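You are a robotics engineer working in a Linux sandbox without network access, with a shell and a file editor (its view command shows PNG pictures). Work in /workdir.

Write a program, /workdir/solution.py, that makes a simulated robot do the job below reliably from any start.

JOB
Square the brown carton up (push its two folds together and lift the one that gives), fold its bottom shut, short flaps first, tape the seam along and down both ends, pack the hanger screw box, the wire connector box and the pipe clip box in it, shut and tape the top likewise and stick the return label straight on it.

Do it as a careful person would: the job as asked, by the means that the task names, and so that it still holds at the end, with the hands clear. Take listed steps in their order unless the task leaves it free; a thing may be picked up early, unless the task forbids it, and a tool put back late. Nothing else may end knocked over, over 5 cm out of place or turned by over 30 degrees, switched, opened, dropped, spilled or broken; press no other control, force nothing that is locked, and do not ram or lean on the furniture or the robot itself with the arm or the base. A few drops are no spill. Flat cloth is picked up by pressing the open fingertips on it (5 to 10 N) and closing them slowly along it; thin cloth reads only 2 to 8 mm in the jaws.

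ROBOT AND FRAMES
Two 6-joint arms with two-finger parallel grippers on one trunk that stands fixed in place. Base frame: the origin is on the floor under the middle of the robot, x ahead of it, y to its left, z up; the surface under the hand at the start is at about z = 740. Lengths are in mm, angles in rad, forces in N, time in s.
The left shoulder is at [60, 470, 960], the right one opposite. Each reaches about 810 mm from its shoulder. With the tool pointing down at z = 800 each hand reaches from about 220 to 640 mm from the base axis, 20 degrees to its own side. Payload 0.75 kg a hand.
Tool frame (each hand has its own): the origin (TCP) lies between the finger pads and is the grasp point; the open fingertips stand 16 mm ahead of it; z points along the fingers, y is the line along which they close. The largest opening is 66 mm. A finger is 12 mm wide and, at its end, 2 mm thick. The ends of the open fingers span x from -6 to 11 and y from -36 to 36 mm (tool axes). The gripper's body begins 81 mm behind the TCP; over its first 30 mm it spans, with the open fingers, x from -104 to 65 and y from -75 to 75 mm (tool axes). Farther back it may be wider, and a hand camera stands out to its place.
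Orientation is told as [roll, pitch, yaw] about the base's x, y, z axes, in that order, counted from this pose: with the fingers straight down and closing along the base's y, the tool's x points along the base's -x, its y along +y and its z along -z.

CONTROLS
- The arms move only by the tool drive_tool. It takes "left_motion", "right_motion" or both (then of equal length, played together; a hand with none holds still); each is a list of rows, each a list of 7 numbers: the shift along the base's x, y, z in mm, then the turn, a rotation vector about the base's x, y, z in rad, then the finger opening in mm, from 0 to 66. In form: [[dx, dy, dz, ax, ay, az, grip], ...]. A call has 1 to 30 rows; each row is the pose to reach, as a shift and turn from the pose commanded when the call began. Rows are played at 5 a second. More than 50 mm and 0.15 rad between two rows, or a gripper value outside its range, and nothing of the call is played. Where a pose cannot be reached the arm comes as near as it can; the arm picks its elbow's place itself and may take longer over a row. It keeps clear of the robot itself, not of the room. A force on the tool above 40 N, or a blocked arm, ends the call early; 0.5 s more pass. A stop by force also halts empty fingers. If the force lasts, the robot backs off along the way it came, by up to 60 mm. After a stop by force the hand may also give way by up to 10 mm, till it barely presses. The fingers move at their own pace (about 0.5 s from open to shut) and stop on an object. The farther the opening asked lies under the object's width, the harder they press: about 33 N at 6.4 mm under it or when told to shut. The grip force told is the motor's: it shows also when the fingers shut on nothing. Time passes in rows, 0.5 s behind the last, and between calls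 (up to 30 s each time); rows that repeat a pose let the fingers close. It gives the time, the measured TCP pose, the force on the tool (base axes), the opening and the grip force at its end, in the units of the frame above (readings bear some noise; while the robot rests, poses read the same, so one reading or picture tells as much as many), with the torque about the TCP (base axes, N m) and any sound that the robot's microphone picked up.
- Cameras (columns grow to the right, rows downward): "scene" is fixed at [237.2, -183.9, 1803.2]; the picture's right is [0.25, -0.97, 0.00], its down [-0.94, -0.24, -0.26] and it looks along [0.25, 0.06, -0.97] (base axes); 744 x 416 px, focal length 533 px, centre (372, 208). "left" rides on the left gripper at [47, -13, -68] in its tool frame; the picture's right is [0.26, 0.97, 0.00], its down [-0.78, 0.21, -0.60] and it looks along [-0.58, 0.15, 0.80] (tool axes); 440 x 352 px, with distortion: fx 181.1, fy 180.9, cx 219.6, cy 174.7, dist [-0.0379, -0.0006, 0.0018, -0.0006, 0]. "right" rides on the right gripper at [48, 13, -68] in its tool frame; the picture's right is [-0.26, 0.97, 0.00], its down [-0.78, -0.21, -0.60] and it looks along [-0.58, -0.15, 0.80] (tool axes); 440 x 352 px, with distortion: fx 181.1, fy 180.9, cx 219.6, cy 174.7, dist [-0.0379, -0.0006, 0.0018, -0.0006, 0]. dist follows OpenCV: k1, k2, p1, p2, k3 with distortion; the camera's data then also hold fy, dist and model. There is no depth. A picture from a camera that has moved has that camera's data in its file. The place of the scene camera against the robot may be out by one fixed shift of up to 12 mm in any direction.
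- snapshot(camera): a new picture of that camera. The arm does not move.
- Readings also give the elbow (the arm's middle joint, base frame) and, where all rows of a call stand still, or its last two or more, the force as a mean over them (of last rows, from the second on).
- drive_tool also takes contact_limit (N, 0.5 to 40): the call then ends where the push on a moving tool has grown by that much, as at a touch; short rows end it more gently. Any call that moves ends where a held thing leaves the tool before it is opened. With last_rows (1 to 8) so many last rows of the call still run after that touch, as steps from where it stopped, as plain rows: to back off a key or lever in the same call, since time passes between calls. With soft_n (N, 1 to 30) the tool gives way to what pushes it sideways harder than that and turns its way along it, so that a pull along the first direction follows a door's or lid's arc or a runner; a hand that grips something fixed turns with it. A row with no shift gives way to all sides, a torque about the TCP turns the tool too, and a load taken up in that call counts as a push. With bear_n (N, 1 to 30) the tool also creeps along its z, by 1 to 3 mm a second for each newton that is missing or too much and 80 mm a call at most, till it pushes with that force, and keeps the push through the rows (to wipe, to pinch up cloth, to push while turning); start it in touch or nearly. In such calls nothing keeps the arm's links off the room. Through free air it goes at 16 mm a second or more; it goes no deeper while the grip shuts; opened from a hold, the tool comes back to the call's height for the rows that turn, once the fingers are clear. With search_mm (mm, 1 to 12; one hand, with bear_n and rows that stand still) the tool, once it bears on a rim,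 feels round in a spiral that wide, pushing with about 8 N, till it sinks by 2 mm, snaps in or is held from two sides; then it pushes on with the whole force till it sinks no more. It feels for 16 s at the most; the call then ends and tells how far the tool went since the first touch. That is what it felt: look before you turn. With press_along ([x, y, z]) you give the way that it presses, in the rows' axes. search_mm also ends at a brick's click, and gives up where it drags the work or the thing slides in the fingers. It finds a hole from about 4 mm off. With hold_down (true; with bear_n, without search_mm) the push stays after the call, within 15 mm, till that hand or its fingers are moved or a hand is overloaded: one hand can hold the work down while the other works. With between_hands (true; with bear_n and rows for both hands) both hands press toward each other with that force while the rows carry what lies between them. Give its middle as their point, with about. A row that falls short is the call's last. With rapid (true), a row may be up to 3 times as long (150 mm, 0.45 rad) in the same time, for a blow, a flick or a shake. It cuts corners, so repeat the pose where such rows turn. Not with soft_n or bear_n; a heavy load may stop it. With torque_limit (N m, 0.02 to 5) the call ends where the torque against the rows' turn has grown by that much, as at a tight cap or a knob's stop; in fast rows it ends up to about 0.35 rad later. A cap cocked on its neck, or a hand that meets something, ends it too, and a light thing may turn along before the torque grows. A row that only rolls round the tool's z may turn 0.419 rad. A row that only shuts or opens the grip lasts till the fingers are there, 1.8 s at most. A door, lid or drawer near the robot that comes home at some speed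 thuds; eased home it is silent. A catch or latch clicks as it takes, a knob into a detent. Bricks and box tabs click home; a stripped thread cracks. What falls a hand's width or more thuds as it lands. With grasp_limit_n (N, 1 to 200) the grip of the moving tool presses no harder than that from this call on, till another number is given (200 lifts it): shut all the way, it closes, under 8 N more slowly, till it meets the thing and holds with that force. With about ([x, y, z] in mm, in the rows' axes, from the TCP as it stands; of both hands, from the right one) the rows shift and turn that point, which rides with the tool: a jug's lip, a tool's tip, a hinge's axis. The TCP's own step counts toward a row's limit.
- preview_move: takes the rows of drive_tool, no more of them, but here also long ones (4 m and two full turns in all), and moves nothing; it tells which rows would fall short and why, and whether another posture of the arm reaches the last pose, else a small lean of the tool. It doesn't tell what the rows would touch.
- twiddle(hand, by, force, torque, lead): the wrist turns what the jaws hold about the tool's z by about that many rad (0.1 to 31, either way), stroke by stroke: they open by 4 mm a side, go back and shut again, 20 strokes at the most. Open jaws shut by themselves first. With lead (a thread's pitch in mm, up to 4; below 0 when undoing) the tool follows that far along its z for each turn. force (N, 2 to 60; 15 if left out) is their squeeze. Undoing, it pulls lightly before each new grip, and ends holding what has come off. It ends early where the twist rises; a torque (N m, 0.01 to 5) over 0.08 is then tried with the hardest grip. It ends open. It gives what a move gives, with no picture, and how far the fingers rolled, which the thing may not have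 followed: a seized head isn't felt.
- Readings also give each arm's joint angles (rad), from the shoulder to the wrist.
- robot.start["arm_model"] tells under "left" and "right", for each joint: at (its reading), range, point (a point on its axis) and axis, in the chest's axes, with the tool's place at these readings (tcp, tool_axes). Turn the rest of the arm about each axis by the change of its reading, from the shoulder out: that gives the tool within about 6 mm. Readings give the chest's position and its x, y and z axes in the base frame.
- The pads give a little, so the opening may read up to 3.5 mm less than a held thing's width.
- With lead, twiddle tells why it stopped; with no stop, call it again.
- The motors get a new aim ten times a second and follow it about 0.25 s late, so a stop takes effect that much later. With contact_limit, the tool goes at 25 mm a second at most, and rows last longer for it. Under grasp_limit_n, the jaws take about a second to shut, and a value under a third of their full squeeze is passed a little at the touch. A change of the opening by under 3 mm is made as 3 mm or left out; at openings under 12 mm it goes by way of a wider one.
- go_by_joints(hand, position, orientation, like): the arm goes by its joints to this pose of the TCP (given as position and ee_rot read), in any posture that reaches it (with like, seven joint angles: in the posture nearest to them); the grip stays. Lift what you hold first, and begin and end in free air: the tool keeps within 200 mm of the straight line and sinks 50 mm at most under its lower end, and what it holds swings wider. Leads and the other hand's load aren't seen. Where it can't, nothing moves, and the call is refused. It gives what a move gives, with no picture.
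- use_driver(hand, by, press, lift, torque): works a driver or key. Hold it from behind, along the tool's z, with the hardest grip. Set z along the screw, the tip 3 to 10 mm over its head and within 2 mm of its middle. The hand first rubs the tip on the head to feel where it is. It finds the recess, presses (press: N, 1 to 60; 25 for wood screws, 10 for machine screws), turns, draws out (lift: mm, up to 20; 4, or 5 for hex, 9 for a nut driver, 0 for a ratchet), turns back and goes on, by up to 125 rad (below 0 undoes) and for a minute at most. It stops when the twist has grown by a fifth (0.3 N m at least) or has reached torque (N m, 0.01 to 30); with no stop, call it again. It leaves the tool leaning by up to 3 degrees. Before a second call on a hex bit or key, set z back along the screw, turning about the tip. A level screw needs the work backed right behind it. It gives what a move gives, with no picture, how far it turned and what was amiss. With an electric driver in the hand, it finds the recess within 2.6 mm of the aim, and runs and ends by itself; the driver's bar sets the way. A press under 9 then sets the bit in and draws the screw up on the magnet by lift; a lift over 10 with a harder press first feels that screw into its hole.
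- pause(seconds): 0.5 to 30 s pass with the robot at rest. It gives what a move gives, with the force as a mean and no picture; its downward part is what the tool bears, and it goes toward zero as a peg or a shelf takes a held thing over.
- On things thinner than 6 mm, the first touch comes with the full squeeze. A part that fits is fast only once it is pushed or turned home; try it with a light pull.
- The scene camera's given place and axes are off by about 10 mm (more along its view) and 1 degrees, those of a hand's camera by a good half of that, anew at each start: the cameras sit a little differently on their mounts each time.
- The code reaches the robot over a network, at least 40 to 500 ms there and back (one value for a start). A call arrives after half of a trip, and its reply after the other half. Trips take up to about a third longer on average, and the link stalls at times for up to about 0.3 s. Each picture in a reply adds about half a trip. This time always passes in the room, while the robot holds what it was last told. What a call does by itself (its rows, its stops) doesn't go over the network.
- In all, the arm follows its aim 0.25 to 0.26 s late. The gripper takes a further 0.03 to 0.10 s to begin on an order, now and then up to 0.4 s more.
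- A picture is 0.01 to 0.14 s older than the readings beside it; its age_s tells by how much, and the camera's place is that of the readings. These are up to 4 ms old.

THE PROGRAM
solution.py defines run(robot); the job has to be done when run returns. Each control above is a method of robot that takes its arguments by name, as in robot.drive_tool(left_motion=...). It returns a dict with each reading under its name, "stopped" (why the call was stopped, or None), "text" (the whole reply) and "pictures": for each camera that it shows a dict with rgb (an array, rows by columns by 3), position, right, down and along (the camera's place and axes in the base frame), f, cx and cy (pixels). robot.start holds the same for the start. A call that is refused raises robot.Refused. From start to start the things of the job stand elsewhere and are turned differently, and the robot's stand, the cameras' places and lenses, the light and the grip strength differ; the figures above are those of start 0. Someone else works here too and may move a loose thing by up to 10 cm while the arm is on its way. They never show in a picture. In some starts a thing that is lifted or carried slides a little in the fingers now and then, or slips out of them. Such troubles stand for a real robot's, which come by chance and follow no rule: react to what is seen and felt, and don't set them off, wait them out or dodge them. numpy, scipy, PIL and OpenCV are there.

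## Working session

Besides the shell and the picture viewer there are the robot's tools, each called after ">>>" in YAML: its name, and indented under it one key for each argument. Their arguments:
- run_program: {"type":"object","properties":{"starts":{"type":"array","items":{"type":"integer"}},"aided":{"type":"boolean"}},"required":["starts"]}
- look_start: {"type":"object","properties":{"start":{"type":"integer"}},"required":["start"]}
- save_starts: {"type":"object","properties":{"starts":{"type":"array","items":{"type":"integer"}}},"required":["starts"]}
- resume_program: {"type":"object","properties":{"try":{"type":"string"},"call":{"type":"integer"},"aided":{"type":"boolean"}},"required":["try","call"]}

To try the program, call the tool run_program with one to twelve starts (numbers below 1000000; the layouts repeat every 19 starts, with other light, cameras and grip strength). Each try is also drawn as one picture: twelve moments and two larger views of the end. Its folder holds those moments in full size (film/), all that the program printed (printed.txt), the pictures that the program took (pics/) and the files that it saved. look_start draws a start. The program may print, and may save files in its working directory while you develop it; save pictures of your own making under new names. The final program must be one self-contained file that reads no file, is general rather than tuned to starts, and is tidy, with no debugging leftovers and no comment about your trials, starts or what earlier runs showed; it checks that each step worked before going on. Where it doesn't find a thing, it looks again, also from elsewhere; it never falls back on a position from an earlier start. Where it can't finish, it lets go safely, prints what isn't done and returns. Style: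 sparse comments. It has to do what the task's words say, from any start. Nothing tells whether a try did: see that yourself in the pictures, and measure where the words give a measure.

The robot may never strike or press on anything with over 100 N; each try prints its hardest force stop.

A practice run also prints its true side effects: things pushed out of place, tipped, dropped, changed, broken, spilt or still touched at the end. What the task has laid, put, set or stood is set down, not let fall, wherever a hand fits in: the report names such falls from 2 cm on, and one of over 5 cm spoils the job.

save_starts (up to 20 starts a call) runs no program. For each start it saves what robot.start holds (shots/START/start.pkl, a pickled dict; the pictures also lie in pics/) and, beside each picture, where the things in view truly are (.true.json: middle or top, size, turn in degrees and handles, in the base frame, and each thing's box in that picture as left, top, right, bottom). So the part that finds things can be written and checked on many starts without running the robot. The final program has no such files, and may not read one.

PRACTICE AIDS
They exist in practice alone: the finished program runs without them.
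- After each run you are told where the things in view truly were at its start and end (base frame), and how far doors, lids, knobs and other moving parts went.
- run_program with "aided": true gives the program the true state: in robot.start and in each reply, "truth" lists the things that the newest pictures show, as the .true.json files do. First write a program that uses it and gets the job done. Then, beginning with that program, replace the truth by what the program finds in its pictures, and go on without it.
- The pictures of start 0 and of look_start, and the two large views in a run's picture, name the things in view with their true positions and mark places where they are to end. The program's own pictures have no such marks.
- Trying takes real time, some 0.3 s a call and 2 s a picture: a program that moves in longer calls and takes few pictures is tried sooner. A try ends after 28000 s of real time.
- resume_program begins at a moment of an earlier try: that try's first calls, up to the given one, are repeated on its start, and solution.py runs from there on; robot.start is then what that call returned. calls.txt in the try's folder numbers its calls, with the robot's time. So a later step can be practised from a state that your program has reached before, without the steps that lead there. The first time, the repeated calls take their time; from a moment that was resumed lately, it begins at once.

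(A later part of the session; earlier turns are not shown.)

```bash
cd /workdir; for r in 2 13 7; do echo == $r; grep -v '^#' runs/106_start$r/log.txt | cut -c1-150 | head -42; grep '^#.*\(!!\|{\)' runs/106_start$r/log.txt | cut -c1-260 | head -5; done
```

```text
== 2
== 0 clear the table @call 0 pics 0 clock 0 real 0 cpu 0
calibrated 833 1034 [105, 120, 97, 94, 32, 106, 95, 67, 76, 91, 52, 99] [ 0.5 -0.8  1.1 -0.2  0.5 -1.1  0.   0.3 -0.3 -1.3 -1.1 -1.8  0.6  1.2  0.1  0
   share 0.70 [583.7  36.6 -37.6]
   share 0.27 [295.1 -26.  107. ]
   share 0.60 [456.1 177.1  27.6]
   share 0.30 [ 714.8 -287.    87.6]
   share 0.19 [723.1 -65.8 157.2]
   share 0.38 [400.3  30.1 125.3]
   share 0.18 [642.4 -18.9 116.1]
   share 0.33 [399.8  31.8 124.6]
   share 0.27 [297.8 -27.5 108.9]
   share 0.46 [403.4  25.9 125.5]
   share 0.75 [ 429.1 -671.6   20.4]
  edges (232,444) carton (444,-222,744) 84 label (584,37,815) -38 gun (510,-623,740) 20 ['(295,-26)', '(456,177)', '(403,26)']
   share 0.61 [456.5 177.8  26.3]
   share 0.49 [402.4  26.6 124.8]
Trouble: an arm was stopped on its way.
   share 0.70 [583.7  36.6 -37.6]
   share 0.27 [294.9 -25.6 107.2]
   share 0.67 [481.1 326.2 179.9]
   share 0.39 [420.2  76.1 143.8]
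   share 0.18 [649.6   0.4  62.8]
   share 0.47 [423.4  73.2 143.1]
   share 0.18 [639.2 -31.  115.4]
   share 0.33 [297.9 -27.  107.2]
   share 0.74 [ 428.7 -671.7   20.7]
  edges (232,444) carton (444,-222,744) 84 label (584,37,815) -38 gun (510,-623,740) 21 ['(298,-27)', '(481,326)', '(423,73)']
   share 0.50 [424.3  73.4 142.4]
   share 0.55 [295.6 -27.5 106.9]
== 1 square the carton up @call 95 pics 31 clock 177 real 231 cpu 38
  lying (444,-222,744) 84 ang 3 [2.0] err (-2,-10,-1) fit 7590
  lying (444,-222,744) 84 ang 3 [2.0] err (-2,-10,-1) fit 7590
Trouble: the carton is not where it lay.
  lying (445,-222,744) 84 ang 4 [2.0] err (-2,-10,-1) fit 7633
  lying (445,-222,744) 84 ang 4 [2.0] err (-2,-10,-1) fit 7633
Trouble: the carton is not where it lay.
  lying (444,-223,744) 85 ang 4 [2.0] err (-3,-11,-0) fit 7661
  lying (444,-223,744) 85 ang 4 [2.0] err (-3,-11,-0) fit 7661
Trouble: the carton is not where it lay.
  lying (444,-222,744) 84 ang 4 [2.0] err (-2,-10,-1) fit 7640
  lying (444,-222,744) 84 ang 4 [2.0] err (-2,-10,-1) fit 7640
Trouble: the carton is not where it lay.
#52 L(456,156,913) lag(-75,244,-9) F(-1,1,-2) g0 !!stopped in row 6 (left hand): the held thing left the tool; the comman
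== 13
== 0 clear the table @call 0 pics 0 clock 0 real 0 cpu 0
calibrated 774 952 [86, 117, 94, 79, 55, 88, 78, 59, 73, 69, 54, 100] [-0.   0.9  1.   0.   1.1 -0.4 -2.5  0.9 -0.6  1.9 -0.2  0.9  2.   0.2 -0.6 -0.2
   share 0.48 [604.4  17.7  23.9]
   share 0.57 [340.  117.7  78.8]
   share 0.70 [472.  124.3  93.4]
   share 0.29 [352.  -36.1   8.3]
   share 0.20 [688.7  23.4 112.5]
   share 0.21 [681.5 -24.8  21.9]
   share 0.32 [347.1 -31.1   8.1]
   share 0.78 [ 435.5 -715.9    3.6]
  edges (278,402) carton (446,-241,744) 95 label (604,18,815) 24 gun (527,-693,740) 4 ['(340,118)', '(472,124)', '(347,-31)']
   share 0.59 [471.2 124.5  94.4]
   share 0.61 [340.6 117.6  76.1]
   share 0.58 [353.1 -35.3   8. ]
== 1 square the carton up @call 73 pics 23 clock 141 real 167 cpu 21
  lying (446,-240,744) 95 ang 2 [2.0] err (-4,-2,-0) fit 6983
  lying (446,-240,744) 95 ang 2 [2.0] err ? fit 6983
Trouble: the carton is not where it lay.
  lying (446,-244,744) 95 ang 3 [2.0] err (-5,-6,-0) fit 6986
  lying (446,-244,744) 95 ang 3 [2.0] err (-5,-6,-0) fit 6986
Trouble: the carton is not where it lay.
  lying (446,-242,744) 95 ang 3 [2.0] err (-4,-4,-0) fit 6934
  lying (446,-242,744) 95 ang 3 [2.0] err (-4,-4,-0) fit 6934
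Trouble: the carton is not where it lay.
  lying (446,-241,744) 95 ang 3 [2.0] err (-4,-3,-0) fit 6979
  lying (446,-241,744) 95 ang 3 [2.0] err (-4,-3,-0) fit 6979
Trouble: the carton is not where it lay.
  lying (446,-240,744) 95 ang 4 [2.0] err (-4,-2,-0) fit 6929
  lying (446,-240,744) 95 ang 4 [2.0] err (-4,-2,-0) fit 6929
Trouble: the carton is not where it lay.
  lying (446,-240,744) 95 ang 5 [2.0] err (-5,-2,-0) fit 7025
  lying (446,-240,744) 95 ang 5 [2.0] err (-5,-2,-0) fit 7025
Trouble: the carton is not where it lay.
GAVE UP
== end @call 115 pics 35 clock 216 real 251 cpu 31
== 7
== 0 clear the table @call 0 pics 0 clock 0 real 0 cpu 0
calibrated 896 1084 [77, 114, 75, 98, 50, 75, 85, 66, 67, 115, 137, 125] [ 0.3 -0.2  0.1 -0.  -0.3  0.9  1.2  0.1 -0.5 -0.9  1.1 -0.8  0.9 -0.7 -0.3  
   share 0.77 [ 551.7 -149.5  -17.1]
   share 0.66 [315.2 -34.9 162.3]
   share 0.64 [470.7  52.  142.2]
   share 0.17 [ 714.4 -280.6    3. ]
   share 0.19 [ 694.2 -288.7    9.4]
   share 0.23 [ 706.1 -195.8   79.1]
   share 0.11 [ 315.9 -234.9   58.8]
Trouble: the pipe clip box is not to be seen.
   share 0.77 [ 551.7 -149.5  -17.1]
   share 0.66 [314.8 -35.1 162.5]
   share 0.64 [470.7  52.  142.2]
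   share 0.17 [ 714.5 -280.7    3. ]
   share 0.20 [ 688.8 -276.3  124.6]
   share 0.33 [710.4 281.7  -0.1]
   share 0.16 [ 311.3 -213.7  145.9]
   share 0.77 [ 436.6 -807.4   16.5]
  edges (226,252) carton (485,-387,744) 109 label (552,-150,815) -17 gun (521,-765,740) 16 ['(315,-35)', '(471,52)', '(710,282)']
   share 0.25 [732.6 284.9   0.1]
   share 0.27 [758.5 295.2  16.2]
Trouble: the pipe clip box is out of reach.
   share 0.77 [ 551.7 -149.5  -17.1]
   share 0.66 [315.2 -34.9 162.3]
   share 0.64 [470.7  52.  142.2]
   share 0.17 [ 714.3 -280.6    2.6]
   share 0.18 [ 692.3 -289.7    8.4]
   share 0.32 [666.5 282.7   0.1]
   share 0.15 [ 311.8 -213.8  145.1]
   share 0.78 [ 437.3 -807.    16.7]
  edges (226,252) carton (485,-388,744) 109 label (552,-150,815) -17 gun (521,-764,740) 17 ['(315,-35)', '(471,52)', '(667,283)']
   share 0.28 [721.2 283.6   1.8]
   share 0.25 [719.4 284.8   1.5]
   share 0.24 [742.4 289.7   9.5]
   share 0.21 [736.7 290.9 171. ]
   share 0.17 [ 714.5 -280.7    3. ]
   share 0.18 [ 693.6 -274.8  124.4]
   share 0.35 [682.7 281.   -0.7]
   share 0.21 [312.  -33.3 176.3]
   share 0.26 [711.3 284.3   0. ]
Trouble: the pipe clip box could not be picked up.
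   share 0.77 [ 551.7 -149.5  -17.1]
```

View /workdir/runs/106_start0/film.png

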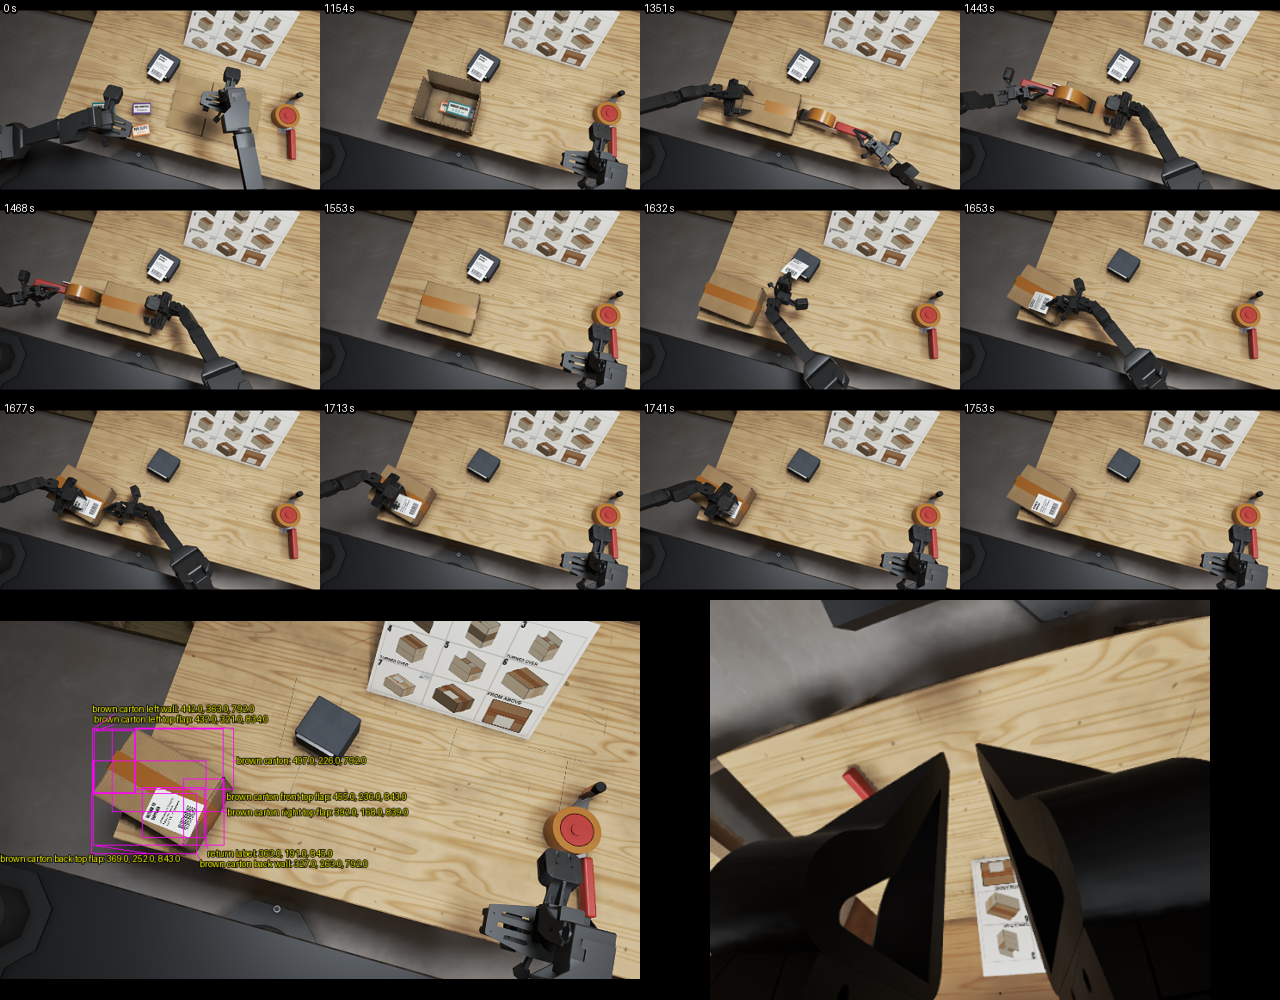

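```bash
cd /workdir; sed -n '/^== 1/,$p' runs/106_start0/log.txt | grep -v '^#' | grep -v 'held share' | cut -c1-150 | sed 's/  */ /g' | awk '/^== 8/{f=1} !f' | head -150; grep '^#.*\(!!\|{\)' runs/106_start0/log.txt | grep -v "'heard'\|'pressing'" | cut -c1-220
```

```text
== 1 square the carton up @call 85 pics 24 clock 179 real 214 cpu 21
 lying (519,-289,744) 90 ang 3 [2.0] err (6,-6,-0) fit 7813
 lying (519,-286,744) 90 ang 4 [2.0] err (6,-3,-0) fit 7813
 lying (391,-176,744) 93 ang 4 [2.0] err (6,-3,0) fit 10573
 lying (391,-175,744) 93 ang 4 [2.0] err (6,-3,0) fit 10573
 lying (398,-259,744) 91 ang 93 [93.7] err (5,-3,-1) fit 8431
base {'left': 240, 'right': 105}
span 251.3 [array([120.4, 14.2, -1.4]), array([-130.7, 5.1, -4.8])]
 standing (413,-59,875) 89 moved (13,1) err (-2,-1,-0) l0/0 r0/0 f0/1 b0/2 [92.3]
 standing (405,-58,875) 89 moved (-7,0) err (-5,0,-0) l0/0 r0/0 f0/1 b0/2 [91.9]
 standing (417,-61,875) 88 moved (12,-3) err (5,-0,-0) l0/0 r0/0 f0/1 b0 []
== 2 shut and tape its bottom @call 157 pics 32 clock 342 real 462 cpu 29
 standing (418,-61,875) 88 moved (0,0) err (6,-0,-1) l*-0/0 r*13/0 f0/1 b0 []
 standing (412,-60,875) 88 moved (-5,1) err (4,-3,-0) l*96 r*96/95 f0/1 b0 [89.3]
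== long @call 183 pics 34 clock 387 real 525 cpu 31
 0 [-9.2 63. ] 4.6
 14 [ 8.4 63.8] 13.7
 28 [30.2 61.3] 21.4
 42 [41.9 48.8] 21.3
 56 [49.9 37.3] 20.5
 70 [51.2 33.7] 19.5
 flap down 6.7
 standing (414,-55,875) 89 moved (1,4) err (9,-2,-2) l96/95 r96/94 f0/1 b90/90 [87.7]
 0 [-8.3 62.7] 4.0
 14 [ 7.9 64.1] 12.1
 28 [26.4 57.2] 20.2
 42 [39.7 49. ] 23.9
 56 [50.2 37.8] 25.4
 70 [53.7 20.3] 24.0
 flap down 6.2
 standing (420,-58,875) 90 moved (7,-3) err (7,-4,-0) l96/95 r96/95 f*91/90 b*86/90 [88.1]
== tape @call 226 pics 36 clock 475 real 673 cpu 33
 share 0.76 [ 448.2 -729.7 9.7]
 gun right true lean 29 off (3,6,-10) held (29,17,-1,-3) g22
 standing (420,-58,875) 90 moved (0,-0) err (7,-4,-0) l96/95 r96/95 f91/90 b86/90 [88.2]
== strip1 @call 240 pics 41 clock 505 real 731 cpu 36
 ((-12, 150, 18), []) est (-6,-3,132) true (6,-6,129) slope 22 carton (4,-6) g22
 ((-12, 100, 18), []) est (-12,2,101) true (-0,-8,107) slope 22 carton (4,-6) g22
off [-5.9 2.9 17.6] [121.1 -45.7 236. ]
 ((-12, 60, 18), []) est (-12,-0,61) true (1,-8,70) slope 23 carton (4,-6) g22
 ((-12, 50, 18), []) est (-15,1,59) true (-2,-8,70) slope 21 carton (4,-6) g22
 ((-12, 40, 18), []) est (-16,1,52) true (-6,-7,68) slope 19 carton (4,-6) g22
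 ((-12, 30, 18), ['rip']) est (-18,1,47) true (-10,-9,69) slope 17 carton (4,-6) g22
 ((-12, 16, 18), []) est (-20,3,39) true (-14,-7,68) slope 15 carton (4,-6) g22
 ((20, 16, 18), ['rip']) est (10,2,37) true (15,-7,69) slope 14 carton (4,-6) g22
 ((52, 16, 18), ['rip']) est (42,-1,36) true (47,-10,68) slope 14 carton (4,-6) g22
 ((84, 16, 16), ['rip']) est (74,-2,35) true (78,-8,70) slope 11 carton (4,-6) g22
 ((114, 16, 14), ['rip']) est (102,-1,36) true (108,-7,69) slope 9 carton (4,-6) g22
 ((152, 16, 9), []) est (146,-0,21) true (159,0,34) slope 12 carton (4,-6) g22
 ((135, 16, 8), []) est (131,1,23) true (145,1,35) slope 11 carton (4,-6) g22
 ((126, 16, 8), []) est (126,2,20) true (140,2,31) slope 11 carton (4,-6) g22
 ((117, 16, 8), ['rip']) est (122,5,18) true (139,4,20) slope 13 carton (4,-6) g22
 ((108, 16, 8), ['rip']) est (119,9,16) true (141,6,13) slope 15 carton (5,-4) g23
 ((99, 16, 8), []) est (118,10,15) true (141,4,12) slope 16 carton (7,-2) g23
 ((96, -14, 8), []) est (115,6,-12) true (141,-1,-15) slope 16 carton (10,1) g23
 ((78, 16, 60), ['snap']) est (117,-6,6) true (143,-12,20) slope 72 carton (10,1) g23
 ((245, 140, 70), []) est (242,-21,147) true (262,-29,162) slope 76 carton (10,1) g23
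== pass1 @call 282 pics 63 clock 561 real 857 cpu 37
 gun left true lean 82 off (-42,7,7) held (26,15,1,-8) g22
 gun left true lean 82 off (-41,7,6) held (26,-31,1,-8) g22
 gun left true lean 27 off (-42,-2,11) held (27,-35,-0,-0) g22
== strip2 @call 304 pics 70 clock 603 real 926 cpu 38
 standing (408,-38,875) 86 moved (-13,20) err (6,-3,-1) l96/95 r96/94 f*92/90 b*90/90 [88.2]
 ((-12, 150, 18), []) est (-6,-7,116) true (-3,-13,123) slope 19 carton (5,-3) g22
 ((-12, 100, 18), []) est (-12,1,110) true (-10,-4,115) slope 19 carton (5,-3) g22
off [-6.2 6.5 34. ] [ 87.6 33.6 187.2]
 ((-12, 60, 18), []) est (-13,-0,71) true (-12,-4,77) slope 19 carton (5,-3) g22
 ((-12, 50, 18), []) est (-13,3,64) true (-13,-1,71) slope 19 carton (5,-3) g22
 ((-12, 40, 18), ['rip']) est (-16,3,63) true (-15,-2,69) slope 18 carton (5,-4) g22
 ((-12, 26, 18), []) est (-18,3,58) true (-20,-2,69) slope 15 carton (5,-4) g22
 ((20, 26, 18), ['rip']) est (11,-1,47) true (5,-2,68) slope 12 carton (5,-5) g22
 ((52, 26, 18), ['rip']) est (43,-0,47) true (36,-2,70) slope 12 carton (5,-5) g22
 ((84, 26, 16), ['rip']) est (78,1,48) true (73,-3,69) slope 10 carton (5,-5) g22
 ((114, 26, 14), []) est (109,1,48) true (104,-1,68) slope 9 carton (5,-5) g22
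 ((152, 20, 9), ['snap, rip']) est (148,-0,36) true (151,-5,36) slope 12 carton (5,-5) g22
 ((135, 20, 8), ['rip']) est (137,1,35) true (140,-4,34) slope 11 carton (5,-5) g22
 ((126, 20, 8), []) est (135,7,33) true (138,3,34) slope 10 carton (3,-5) g22
 ((117, 20, 8), []) est (133,10,29) true (139,6,23) slope 13 carton (3,-5) g22
 ((114, -10, 8), ['rip']) est (122,-3,2) true (139,8,-10) slope 15 carton (-5,-11) g23
 ((96, 20, 60), ['snap']) est (119,-6,23) true (146,8,25) slope 69 carton (-7,-11) g23
 ((245, 140, 70), []) est (245,-18,156) true (270,1,160) slope 77 carton (-5,-11) g23
== pass2 @call 347 pics 90 clock 670 real 1056 cpu 40
 gun right true lean 19 off (-5,5,12) held (99,-24,1,2) g22
 gun right true lean 19 off (-6,5,12) held (99,11,1,2) g22
== back @call 367 pics 95 clock 709 real 1116 cpu 41
 share 0.76 [ 458.7 -732.4 8.6]
 gun off by [11.1 -4.5 0. ] -1.2
== check @call 382 pics 98 clock 743 real 1154 cpu 43
 standing (403,-54,875) 87 moved (-5,-16) err ? l96 r96 f92 b90 [88.2]
 tape 1 [18 20 24 27 28 30 34 35 24 1 6 42 0 0 0 0]
 tape 1 [40 40 40 40 39 38 37 32 16 2 9 23 26 21 19 18]
 tape 1 [61 60 60 61 62 58 51 37 24 19 21 24 0 0 0 0]
 tape -1 [18 13 9 6 5 9 13 18 22 25 28 29 0 0 0 0]
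 tape -1 [40 41 42 42 43 44 45 45 44 40 33 22 0 0 0 0]
 tape -1 [61 60 59 60 59 59 58 58 58 59 58 60 39 37 40 42]
== 3 turn it over @call 388 pics 102 clock 755 real 1167 cpu 44
 standing (402,-53,875) 88 moved (-1,0) err ? l96 r96 f92 b90 [88.2]
base {'left': 315, 'right': 60}
span 250.4 [array([125.6, 14. , -4.9]), array([-124.9, 12.8, -5.2])]
 standing (416,10,793) 91 moved (21,0) err (6,-0,0) l0/0 r0/1 f0/1 b0 [88.2]
 standing (402,9,793) 90 moved (-13,-1) err (7,-2,-0) l0/0 r0/1 f0/1 b0 [88.2]
 standing (402,9,793) 90 moved (-0,-1) err ? l0 r0 f0 b0 []
== 4 open its top @call 410 pics 106 clock 809 real 1255 cpu 48
 standing (402,9,793) 90 moved (-0,1) err ? l0 r0 f0 b*0 []
 standing (413,9,793) 90 moved (11,-0) err ? l0 r0 f0 b*-18 []
== 5 pack the wire connector box @call 432 pics 108 clock 855 real 1326 cpu 50
 standing (414,9,793) 90 moved (1,0) err ? l0 r0 f0 b-18 []
base {'left': 240, 'right': 150}
span 255.5 [array([127.8, 12.2, -1.1]), array([-127.7, 13.2, -0.4])]
 standing (414,10,793) 89 moved (19,0) err (8,-2,-1) l0/0 r0/1 f0/-1 b-18 [88.2]
 standing (414,12,793) 89 moved (0,1) err (8,-1,-1) l0/0 r0/1 f0/-1 b-18 [88.2]
 standing (414,10,793) 91 moved (0,-1) err ? l0 r0 f0 b-18 []
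 share 0.72 [609.6 202.1 -0.2]
 standing (413,9,793) 91 moved (-0,-2) err (7,-3,-0) l0/0 r0/1 f0/-1 b-18/-18 [88.2]
 at [ -4.4 18.9 104.5] [ -5.5 18. 100. ]
 at [-2.8 12.9 51. ] [-5.5 11. 52. ]
 at [-33.2 -0.2 29.8] [-33. 4. 37.]
 at [-32.9 3.3 0.7] [-33. 4. -1.]
== 6 pack the pipe clip box @call 471 pics 114 clock 937 real 1437 cpu 56
 standing (415,9,793) 91 moved (1,0) err ? l0 r0 f0 b-18 []
base {'left': 240, 'right': 150}
Trouble: an arm was stopped on its way.
 standing (415,9,793) 92 moved (0,0) err ? l0 r0 f0 b-18 []
base {'left': 240, 'right': 150}
span 255.5 [array([126.5, 13.2, -0. ]), array([-129. , 14.9, 0.8])]
 standing (414,10,793) 91 moved (19,-0) err (8,-1,0) l0/0 r0/-2 f0/-1 b-18 [88.2]
 standing (413,14,793) 90 moved (-1,4) err (7,-1,0) l0/0 r0/-2 f0/-1 b-18 [88.2]
 standing (415,11,793) 90 moved (1,-3) err ? l0 r0 f0 b-18 []
 share 0.71 [419.2 317.5 180. ]
 standing (415,10,793) 89 moved (1,-1) err (8,-3,-0) l0/0 r0/-2 f0/-1 b-18/-18 [88.2]
 at [ 21.4 17.8 105.5] [ 21. 18. 100.]
 at [25.2 14.8 47.2] [21. 11. 48.7]
 at [42.6 -1.4 16.7] [42. 4. 33.7]
 at [40.2 3.8 13.5] [42. 4. -4.3]
 at [12.8 4.6 -9.4] [ 8. 4. -6.3]
== 7 pack the hanger screw box @call 516 pics 121 clock 1033 real 1566 cpu 62
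 standing (415,10,793) 89 moved (-0,0) err ? l0 r0 f0 b-18 []
base {'left': 180, 'right': 150}
span 257.0 [array([129.2, 11.6, -3.1]), array([-127.8, 16.1, 1.3])]
 standing (415,11,793) 89 moved (20,1) err (7,-1,-0) l0/0 r0/-1 f0/-1 b-18 [88.2]
 standing (415,9,793) 89 moved (0,-2) err (7,-1,0) l0/0 r0/-1 f0/-1 b-18 [88.2]
 standing (415,8,793) 90 moved (-1,-0) err ? l0 r0 f0 b-18 []
 share 0.72 [544.7 308.6 -0.1]
 standing (414,9,793) 89 moved (-0,0) err (7,-2,-0) l0/0 r0/-1 f0/-1 b-18/-18 [88.2]
 at [-10. 19.1 105.5] [ -9.5 18. 100. ]
 at [-5.2 14.1 80.2] [-9.5 11. 95.3]
 at [-33.5 -0.2 88.9] [-32. 4. 80.3]
 at [-33. 4.7 46.9] [-32. 4. 42.3]
#53 L(431,-33,819) lag(5,-8,18) F(3,-3,2) g22 !!stopped in row 4 (left hand): the held thing left the tool; the comman
#145 L(417,-119,849) lag(-26,102,110) F(1,-0,-0) g60 R(406,-394,906) lag(-13,97,54) F(-5,1,4) g60 bear10 !!stopped in row 4 (left hand): the force on the tool passed its limit a
#473 L(407,188,848) lag(6,-7,11) F(4,-1,-5) g0 R(410,-167,846) lag(13,-2,11) F(5,3,-7) g0 !!stopped in row 18 (left hand): the force on the tool passed its limit 
#645 R(504,-726,1075) lag(-4,0,27) F(0,-0,-2) g22 {'right hand out of reach, approached as far as the arm can': 'row 18 (row 18: joint 5 at its end (1 is at the shoulder); short by 17.0 mm and 0.0 rad
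```

```bash
cd /workdir; sed -n '/^== 8/,$p' runs/106_start0/log.txt | grep -v '^#' | grep -v 'held share' | cut -c1-150 | sed 's/  */ /g'
```

```text
== 8 shut and tape its top @call 555 pics 127 clock 1113 real 1681 cpu 67
 standing (415,8,793) 90 moved (1,-0) err ? l*-1 r*-1 f0 b-18 []
base {'left': 210, 'right': 150}
span 256.7 [array([128.7, 14.7, -1.4]), array([-128. , 13.4, -1.8])]
 standing (415,9,793) 89 moved (20,-1) err (8,-1,-0) l-1/0 r-1/-1 f0/-1 b-18/-18 [88.2]
 standing (416,10,793) 89 moved (0,1) err (8,-2,-1) l-1/0 r-1/-1 f0/-1 b-18/-18 [88.2]
 standing (415,10,793) 89 moved (-0,1) err ? l-1 r-1 f0 b-18 []
 standing (416,9,793) 90 moved (0,-1) err (8,-2,0) l*96/97 r95/98 f0/-1 b-18/-20 [88.2]
== long @call 600 pics 132 clock 1201 real 1830 cpu 73
 0 [-12.3 63.2] -0.7
 14 [ 7.9 64.9] 11.3
 28 [25.4 58.2] 19.4
 42 [37.9 49.8] 24.1
 56 [66.1 32.5] 27.4
 70 [59.4 24.6] 10.6
 flap down 4.6
 standing (415,10,793) 89 moved (-1,1) err (7,-2,-1) l96/97 r95/90 f90/90 b-18/-18 [88.2]
 -15 [-25.4 62.5] -3.8
 0 [-1.2 57.9] 3.8
 14 [13.2 66.8] 5.1
 28 [28.1 59.2] 8.0
 42 [39.4 50.4] 10.1
 56 [51.8 38.2] 11.8
 70 [57.4 27.6] 8.7
 flap down 4.6
 standing (417,7,793) 88 moved (2,-3) err (7,-4,-0) l96/97 r95/90 f*92/90 b*87/90 [88.2]
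== tape @call 639 pics 134 clock 1285 real 2000 cpu 75
 share 0.76 [ 459. -732.8 8.6]
 gun right true lean 29 off (2,6,-12) held (28,17,-1,-5) g22
 standing (417,7,793) 88 moved (0,-0) err (7,-5,0) l96/97 r95/90 f92/90 b87/90 [88.2]
== strip1 @call 653 pics 139 clock 1316 real 2064 cpu 77
 ((-12, 150, 18), []) est (-5,4,137) true (8,-5,144) slope 21 carton (4,-7) g22
 ((-12, 100, 18), []) est (-11,-1,102) true (1,-10,111) slope 21 carton (4,-7) g22
off [-7. -3.7 13.1] [123.5 -34.7 229. ]
 ((-12, 60, 18), []) est (-12,-2,63) true (-0,-7,72) slope 21 carton (4,-7) g22
 ((-12, 50, 18), []) est (-14,-0,59) true (-2,-4,67) slope 21 carton (4,-7) g22
 ((-12, 40, 18), []) est (-18,1,57) true (-7,-4,68) slope 19 carton (4,-7) g22
 ((-12, 30, 18), ['rip']) est (-19,1,53) true (-11,-3,68) slope 16 carton (4,-7) g22
 ((-12, 16, 18), []) est (-21,2,43) true (-16,-5,67) slope 14 carton (4,-7) g22
 ((20, 16, 18), ['rip']) est (9,-1,34) true (11,-2,69) slope 12 carton (4,-7) g23
 ((52, 16, 18), ['rip']) est (42,-1,34) true (45,-3,66) slope 12 carton (4,-7) g23
 ((84, 16, 16), []) est (76,0,35) true (78,-1,67) slope 11 carton (4,-7) g23
 ((114, 10, 14), ['rip']) est (103,-2,34) true (106,-1,68) slope 7 carton (4,-7) g23
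 ((152, 10, 9), []) est (145,-3,18) true (166,12,3) slope 17 carton (4,-7) g23
 ((135, 10, 8), []) est (130,0,19) true (151,15,6) slope 16 carton (4,-7) g23
 ((126, 10, 8), []) est (121,-1,20) true (142,13,6) slope 16 carton (4,-7) g23
 ((117, 10, 8), ['rip']) est (120,11,18) true (141,25,5) slope 16 carton (4,-7) g23
 ((108, 10, 8), []) est (120,15,13) true (142,29,-0) slope 17 carton (4,-7) g23
 ((105, -20, 8), []) est (120,12,-15) true (142,27,-27) slope 17 carton (4,-7) g23
 ((87, 10, 60), ['snap, rip']) est (120,-9,8) true (148,5,16) slope 72 carton (4,-7) g23
 ((245, 140, 70), ['snap']) est (242,-23,151) true (269,-8,161) slope 78 carton (4,-7) g23
== pass1 @call 693 pics 160 clock 1369 real 2205 cpu 78
 gun left true lean 84 off (-43,7,5) held (24,14,2,-9) g22
 gun left true lean 84 off (-43,7,5) held (24,-31,2,-9) g22
 gun left true lean 29 off (-44,-2,10) held (30,-37,0,-1) g22
== strip2 @call 715 pics 167 clock 1410 real 2272 cpu 79
 standing (414,12,793) 90 moved (-2,5) err (7,-3,0) l96/97 r95/90 f*90/90 b*91/90 [88.2]
 ((-12, 150, 18), []) est (-9,-9,129) true (-3,-6,134) slope 19 carton (3,-6) g22
 ((-12, 100, 18), []) est (-12,-1,101) true (-9,-4,104) slope 19 carton (3,-6) g22
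off [-2.5 9. 20.7] [ 94.8 32.1 181.8]
 ((-12, 60, 18), []) est (-13,-1,64) true (-9,-2,69) slope 19 carton (3,-6) g22
 ((-12, 50, 18), []) est (-16,1,63) true (-12,1,67) slope 18 carton (3,-6) g22
 ((-12, 40, 18), ['rip']) est (-17,2,60) true (-16,-1,68) slope 15 carton (3,-6) g22
 ((-12, 26, 18), []) est (-19,4,49) true (-21,-0,67) slope 12 carton (3,-6) g22
 ((20, 26, 18), ['rip']) est (10,2,44) true (6,1,66) slope 10 carton (3,-6) g23
 ((52, 26, 18), ['rip']) est (42,1,45) true (38,-1,66) slope 10 carton (3,-6) g23
 ((84, 26, 16), ['rip']) est (76,1,45) true (73,-3,66) slope 9 carton (3,-6) g23
 ((114, 26, 14), ['rip']) est (107,-1,44) true (104,-4,68) slope 6 carton (3,-6) g23
 ((152, 26, 9), ['rip']) est (147,-5,30) true (153,-5,25) slope 12 carton (3,-6) g22
 ((135, 26, 8), []) est (134,-2,31) true (139,-2,27) slope 11 carton (3,-6) g22
 ((126, 26, 8), ['rip']) est (134,9,32) true (140,10,26) slope 12 carton (3,-6) g22
 ((117, 26, 8), []) est (131,12,30) true (140,9,18) slope 14 carton (3,-6) g22
 ((114, -4, 8), ['rip, snap, rip']) est (130,6,0) true (139,4,-14) slope 15 carton (3,-6) g23
 ((96, 26, 60), ['snap']) est (128,-3,18) true (146,-4,21) slope 69 carton (3,-6) g23
 ((245, 140, 70), []) est (243,-20,136) true (260,-19,140) slope 76 carton (3,-6) g23
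== pass2 @call 757 pics 187 clock 1476 real 2414 cpu 81
 gun right true lean 19 off (4,5,2) held (90,-31,1,2) g22
 gun right true lean 19 off (4,6,2) held (90,11,1,2) g22
== back @call 777 pics 192 clock 1516 real 2466 cpu 82
 share 0.75 [ 452.7 -735.9 11.3]
 gun off by [ 3.6 -3.7 0. ] 1.6
== check @call 792 pics 195 clock 1551 real 2515 cpu 84
 standing (415,10,793) 89 moved (0,-1) err ? l96 r95 f90 b91 []
 tape 1 [30 32 35 35 38 40 41 42 44 45 46 47 0 0 0 0]
 tape 1 [41 41 40 40 40 39 40 39 36 33 29 25 18 14 14 13]
 tape 1 [58 59 58 57 57 59 59 59 55 51 45 43 0 0 0 0]
 tape -1 [30 28 26 24 21 19 16 13 10 7 6 8 0 0 0 0]
 tape -1 [41 42 43 44 45 46 47 46 43 34 20 22 0 0 0 0]
 tape -1 [58 58 59 59 59 58 59 58 58 59 60 59 46 43 43 46]
== 9 stick the label on @call 798 pics 199 clock 1564 real 2530 cpu 85
 standing (415,12,793) 89 moved (-0,1) err ? l96 r95 f90 b91 []
 share -0.24 [321.5 138.9 89.1]
 share 0.72 [637. -73.5 -17.2]
right 15 90 [415. 170. 0.] 90
base {'left': 210, 'right': 135}
span 256.5 [array([129.2, 11.2, -1.7]), array([-127.3, 14.8, 0.8])]
 standing (400,162,793) 99 moved (-15,-8) err (8,-3,-0) l96/97 r95/90 f90/90 b91/90 [88.2]
 standing (402,177,793) 94 moved (2,15) err (8,-2,0) l96/97 r95/90 f90/90 b91/90 [88.2]
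 standing (413,187,793) 84 moved (11,9) err (7,-3,-0) l96/97 r95/90 f90/90 b91/90 [88.2]
== take @call 820 pics 205 clock 1608 real 2607 cpu 90
 share 0.72 [637. -73.5 -17.2]
== lay @call 828 pics 206 clock 1631 real 2631 cpu 91
 standing (413,188,793) 85 moved (-0,1) err (6,-2,1) l96/97 r95/90 f90/90 b91/90 [88.2]
 hover (-53,-37,111) yaw 12 tilt 32 []
 label share 1.04 [2.1 1.6 3.4]
 hover (-53,-35,114) yaw 9 tilt 32 []
 label share 1.03 [ 3.2 0.3 -0.3]
 45 (-54,-36,104) yaw 9 tilt 31 []
 25 (-57,-36,70) yaw 9 tilt 20 []
 10 (-62,-34,63) yaw 9 tilt 11 []
 pressed (-63,-35,60) yaw 8 tilt 7 []
 drawn (-64,-35,52) yaw 8 tilt 0 []
 standing (420,242,793) 76 moved (7,54) err (8,-3,0) l96/97 r95/90 f90/90 b91/90 [88.2]
 share 1.08 [371.7 188.1 83.7]
 dab (-64,-35,52) yaw 8 tilt 0 []
 dab (-64,-35,52) yaw 8 tilt 0 []
 dab (-64,-35,52) yaw 8 tilt 0 []
 dab (-64,-35,52) yaw 8 tilt 0 []
 dab (-64,-35,52) yaw 8 tilt 0 []
 standing (420,242,793) 76 moved (0,1) err (8,-2,0) l96/97 r95/90 f90/90 b91/90 [88.2]
 share 1.08 [371. 188.8 83.8]
label at [-63.5 -35. 54. ] 7.5
 end (-64,-35,52) yaw 8 tilt 0 []
ALL DONE
== end @call 894 pics 226 clock 1750 real 2868 cpu 95
```

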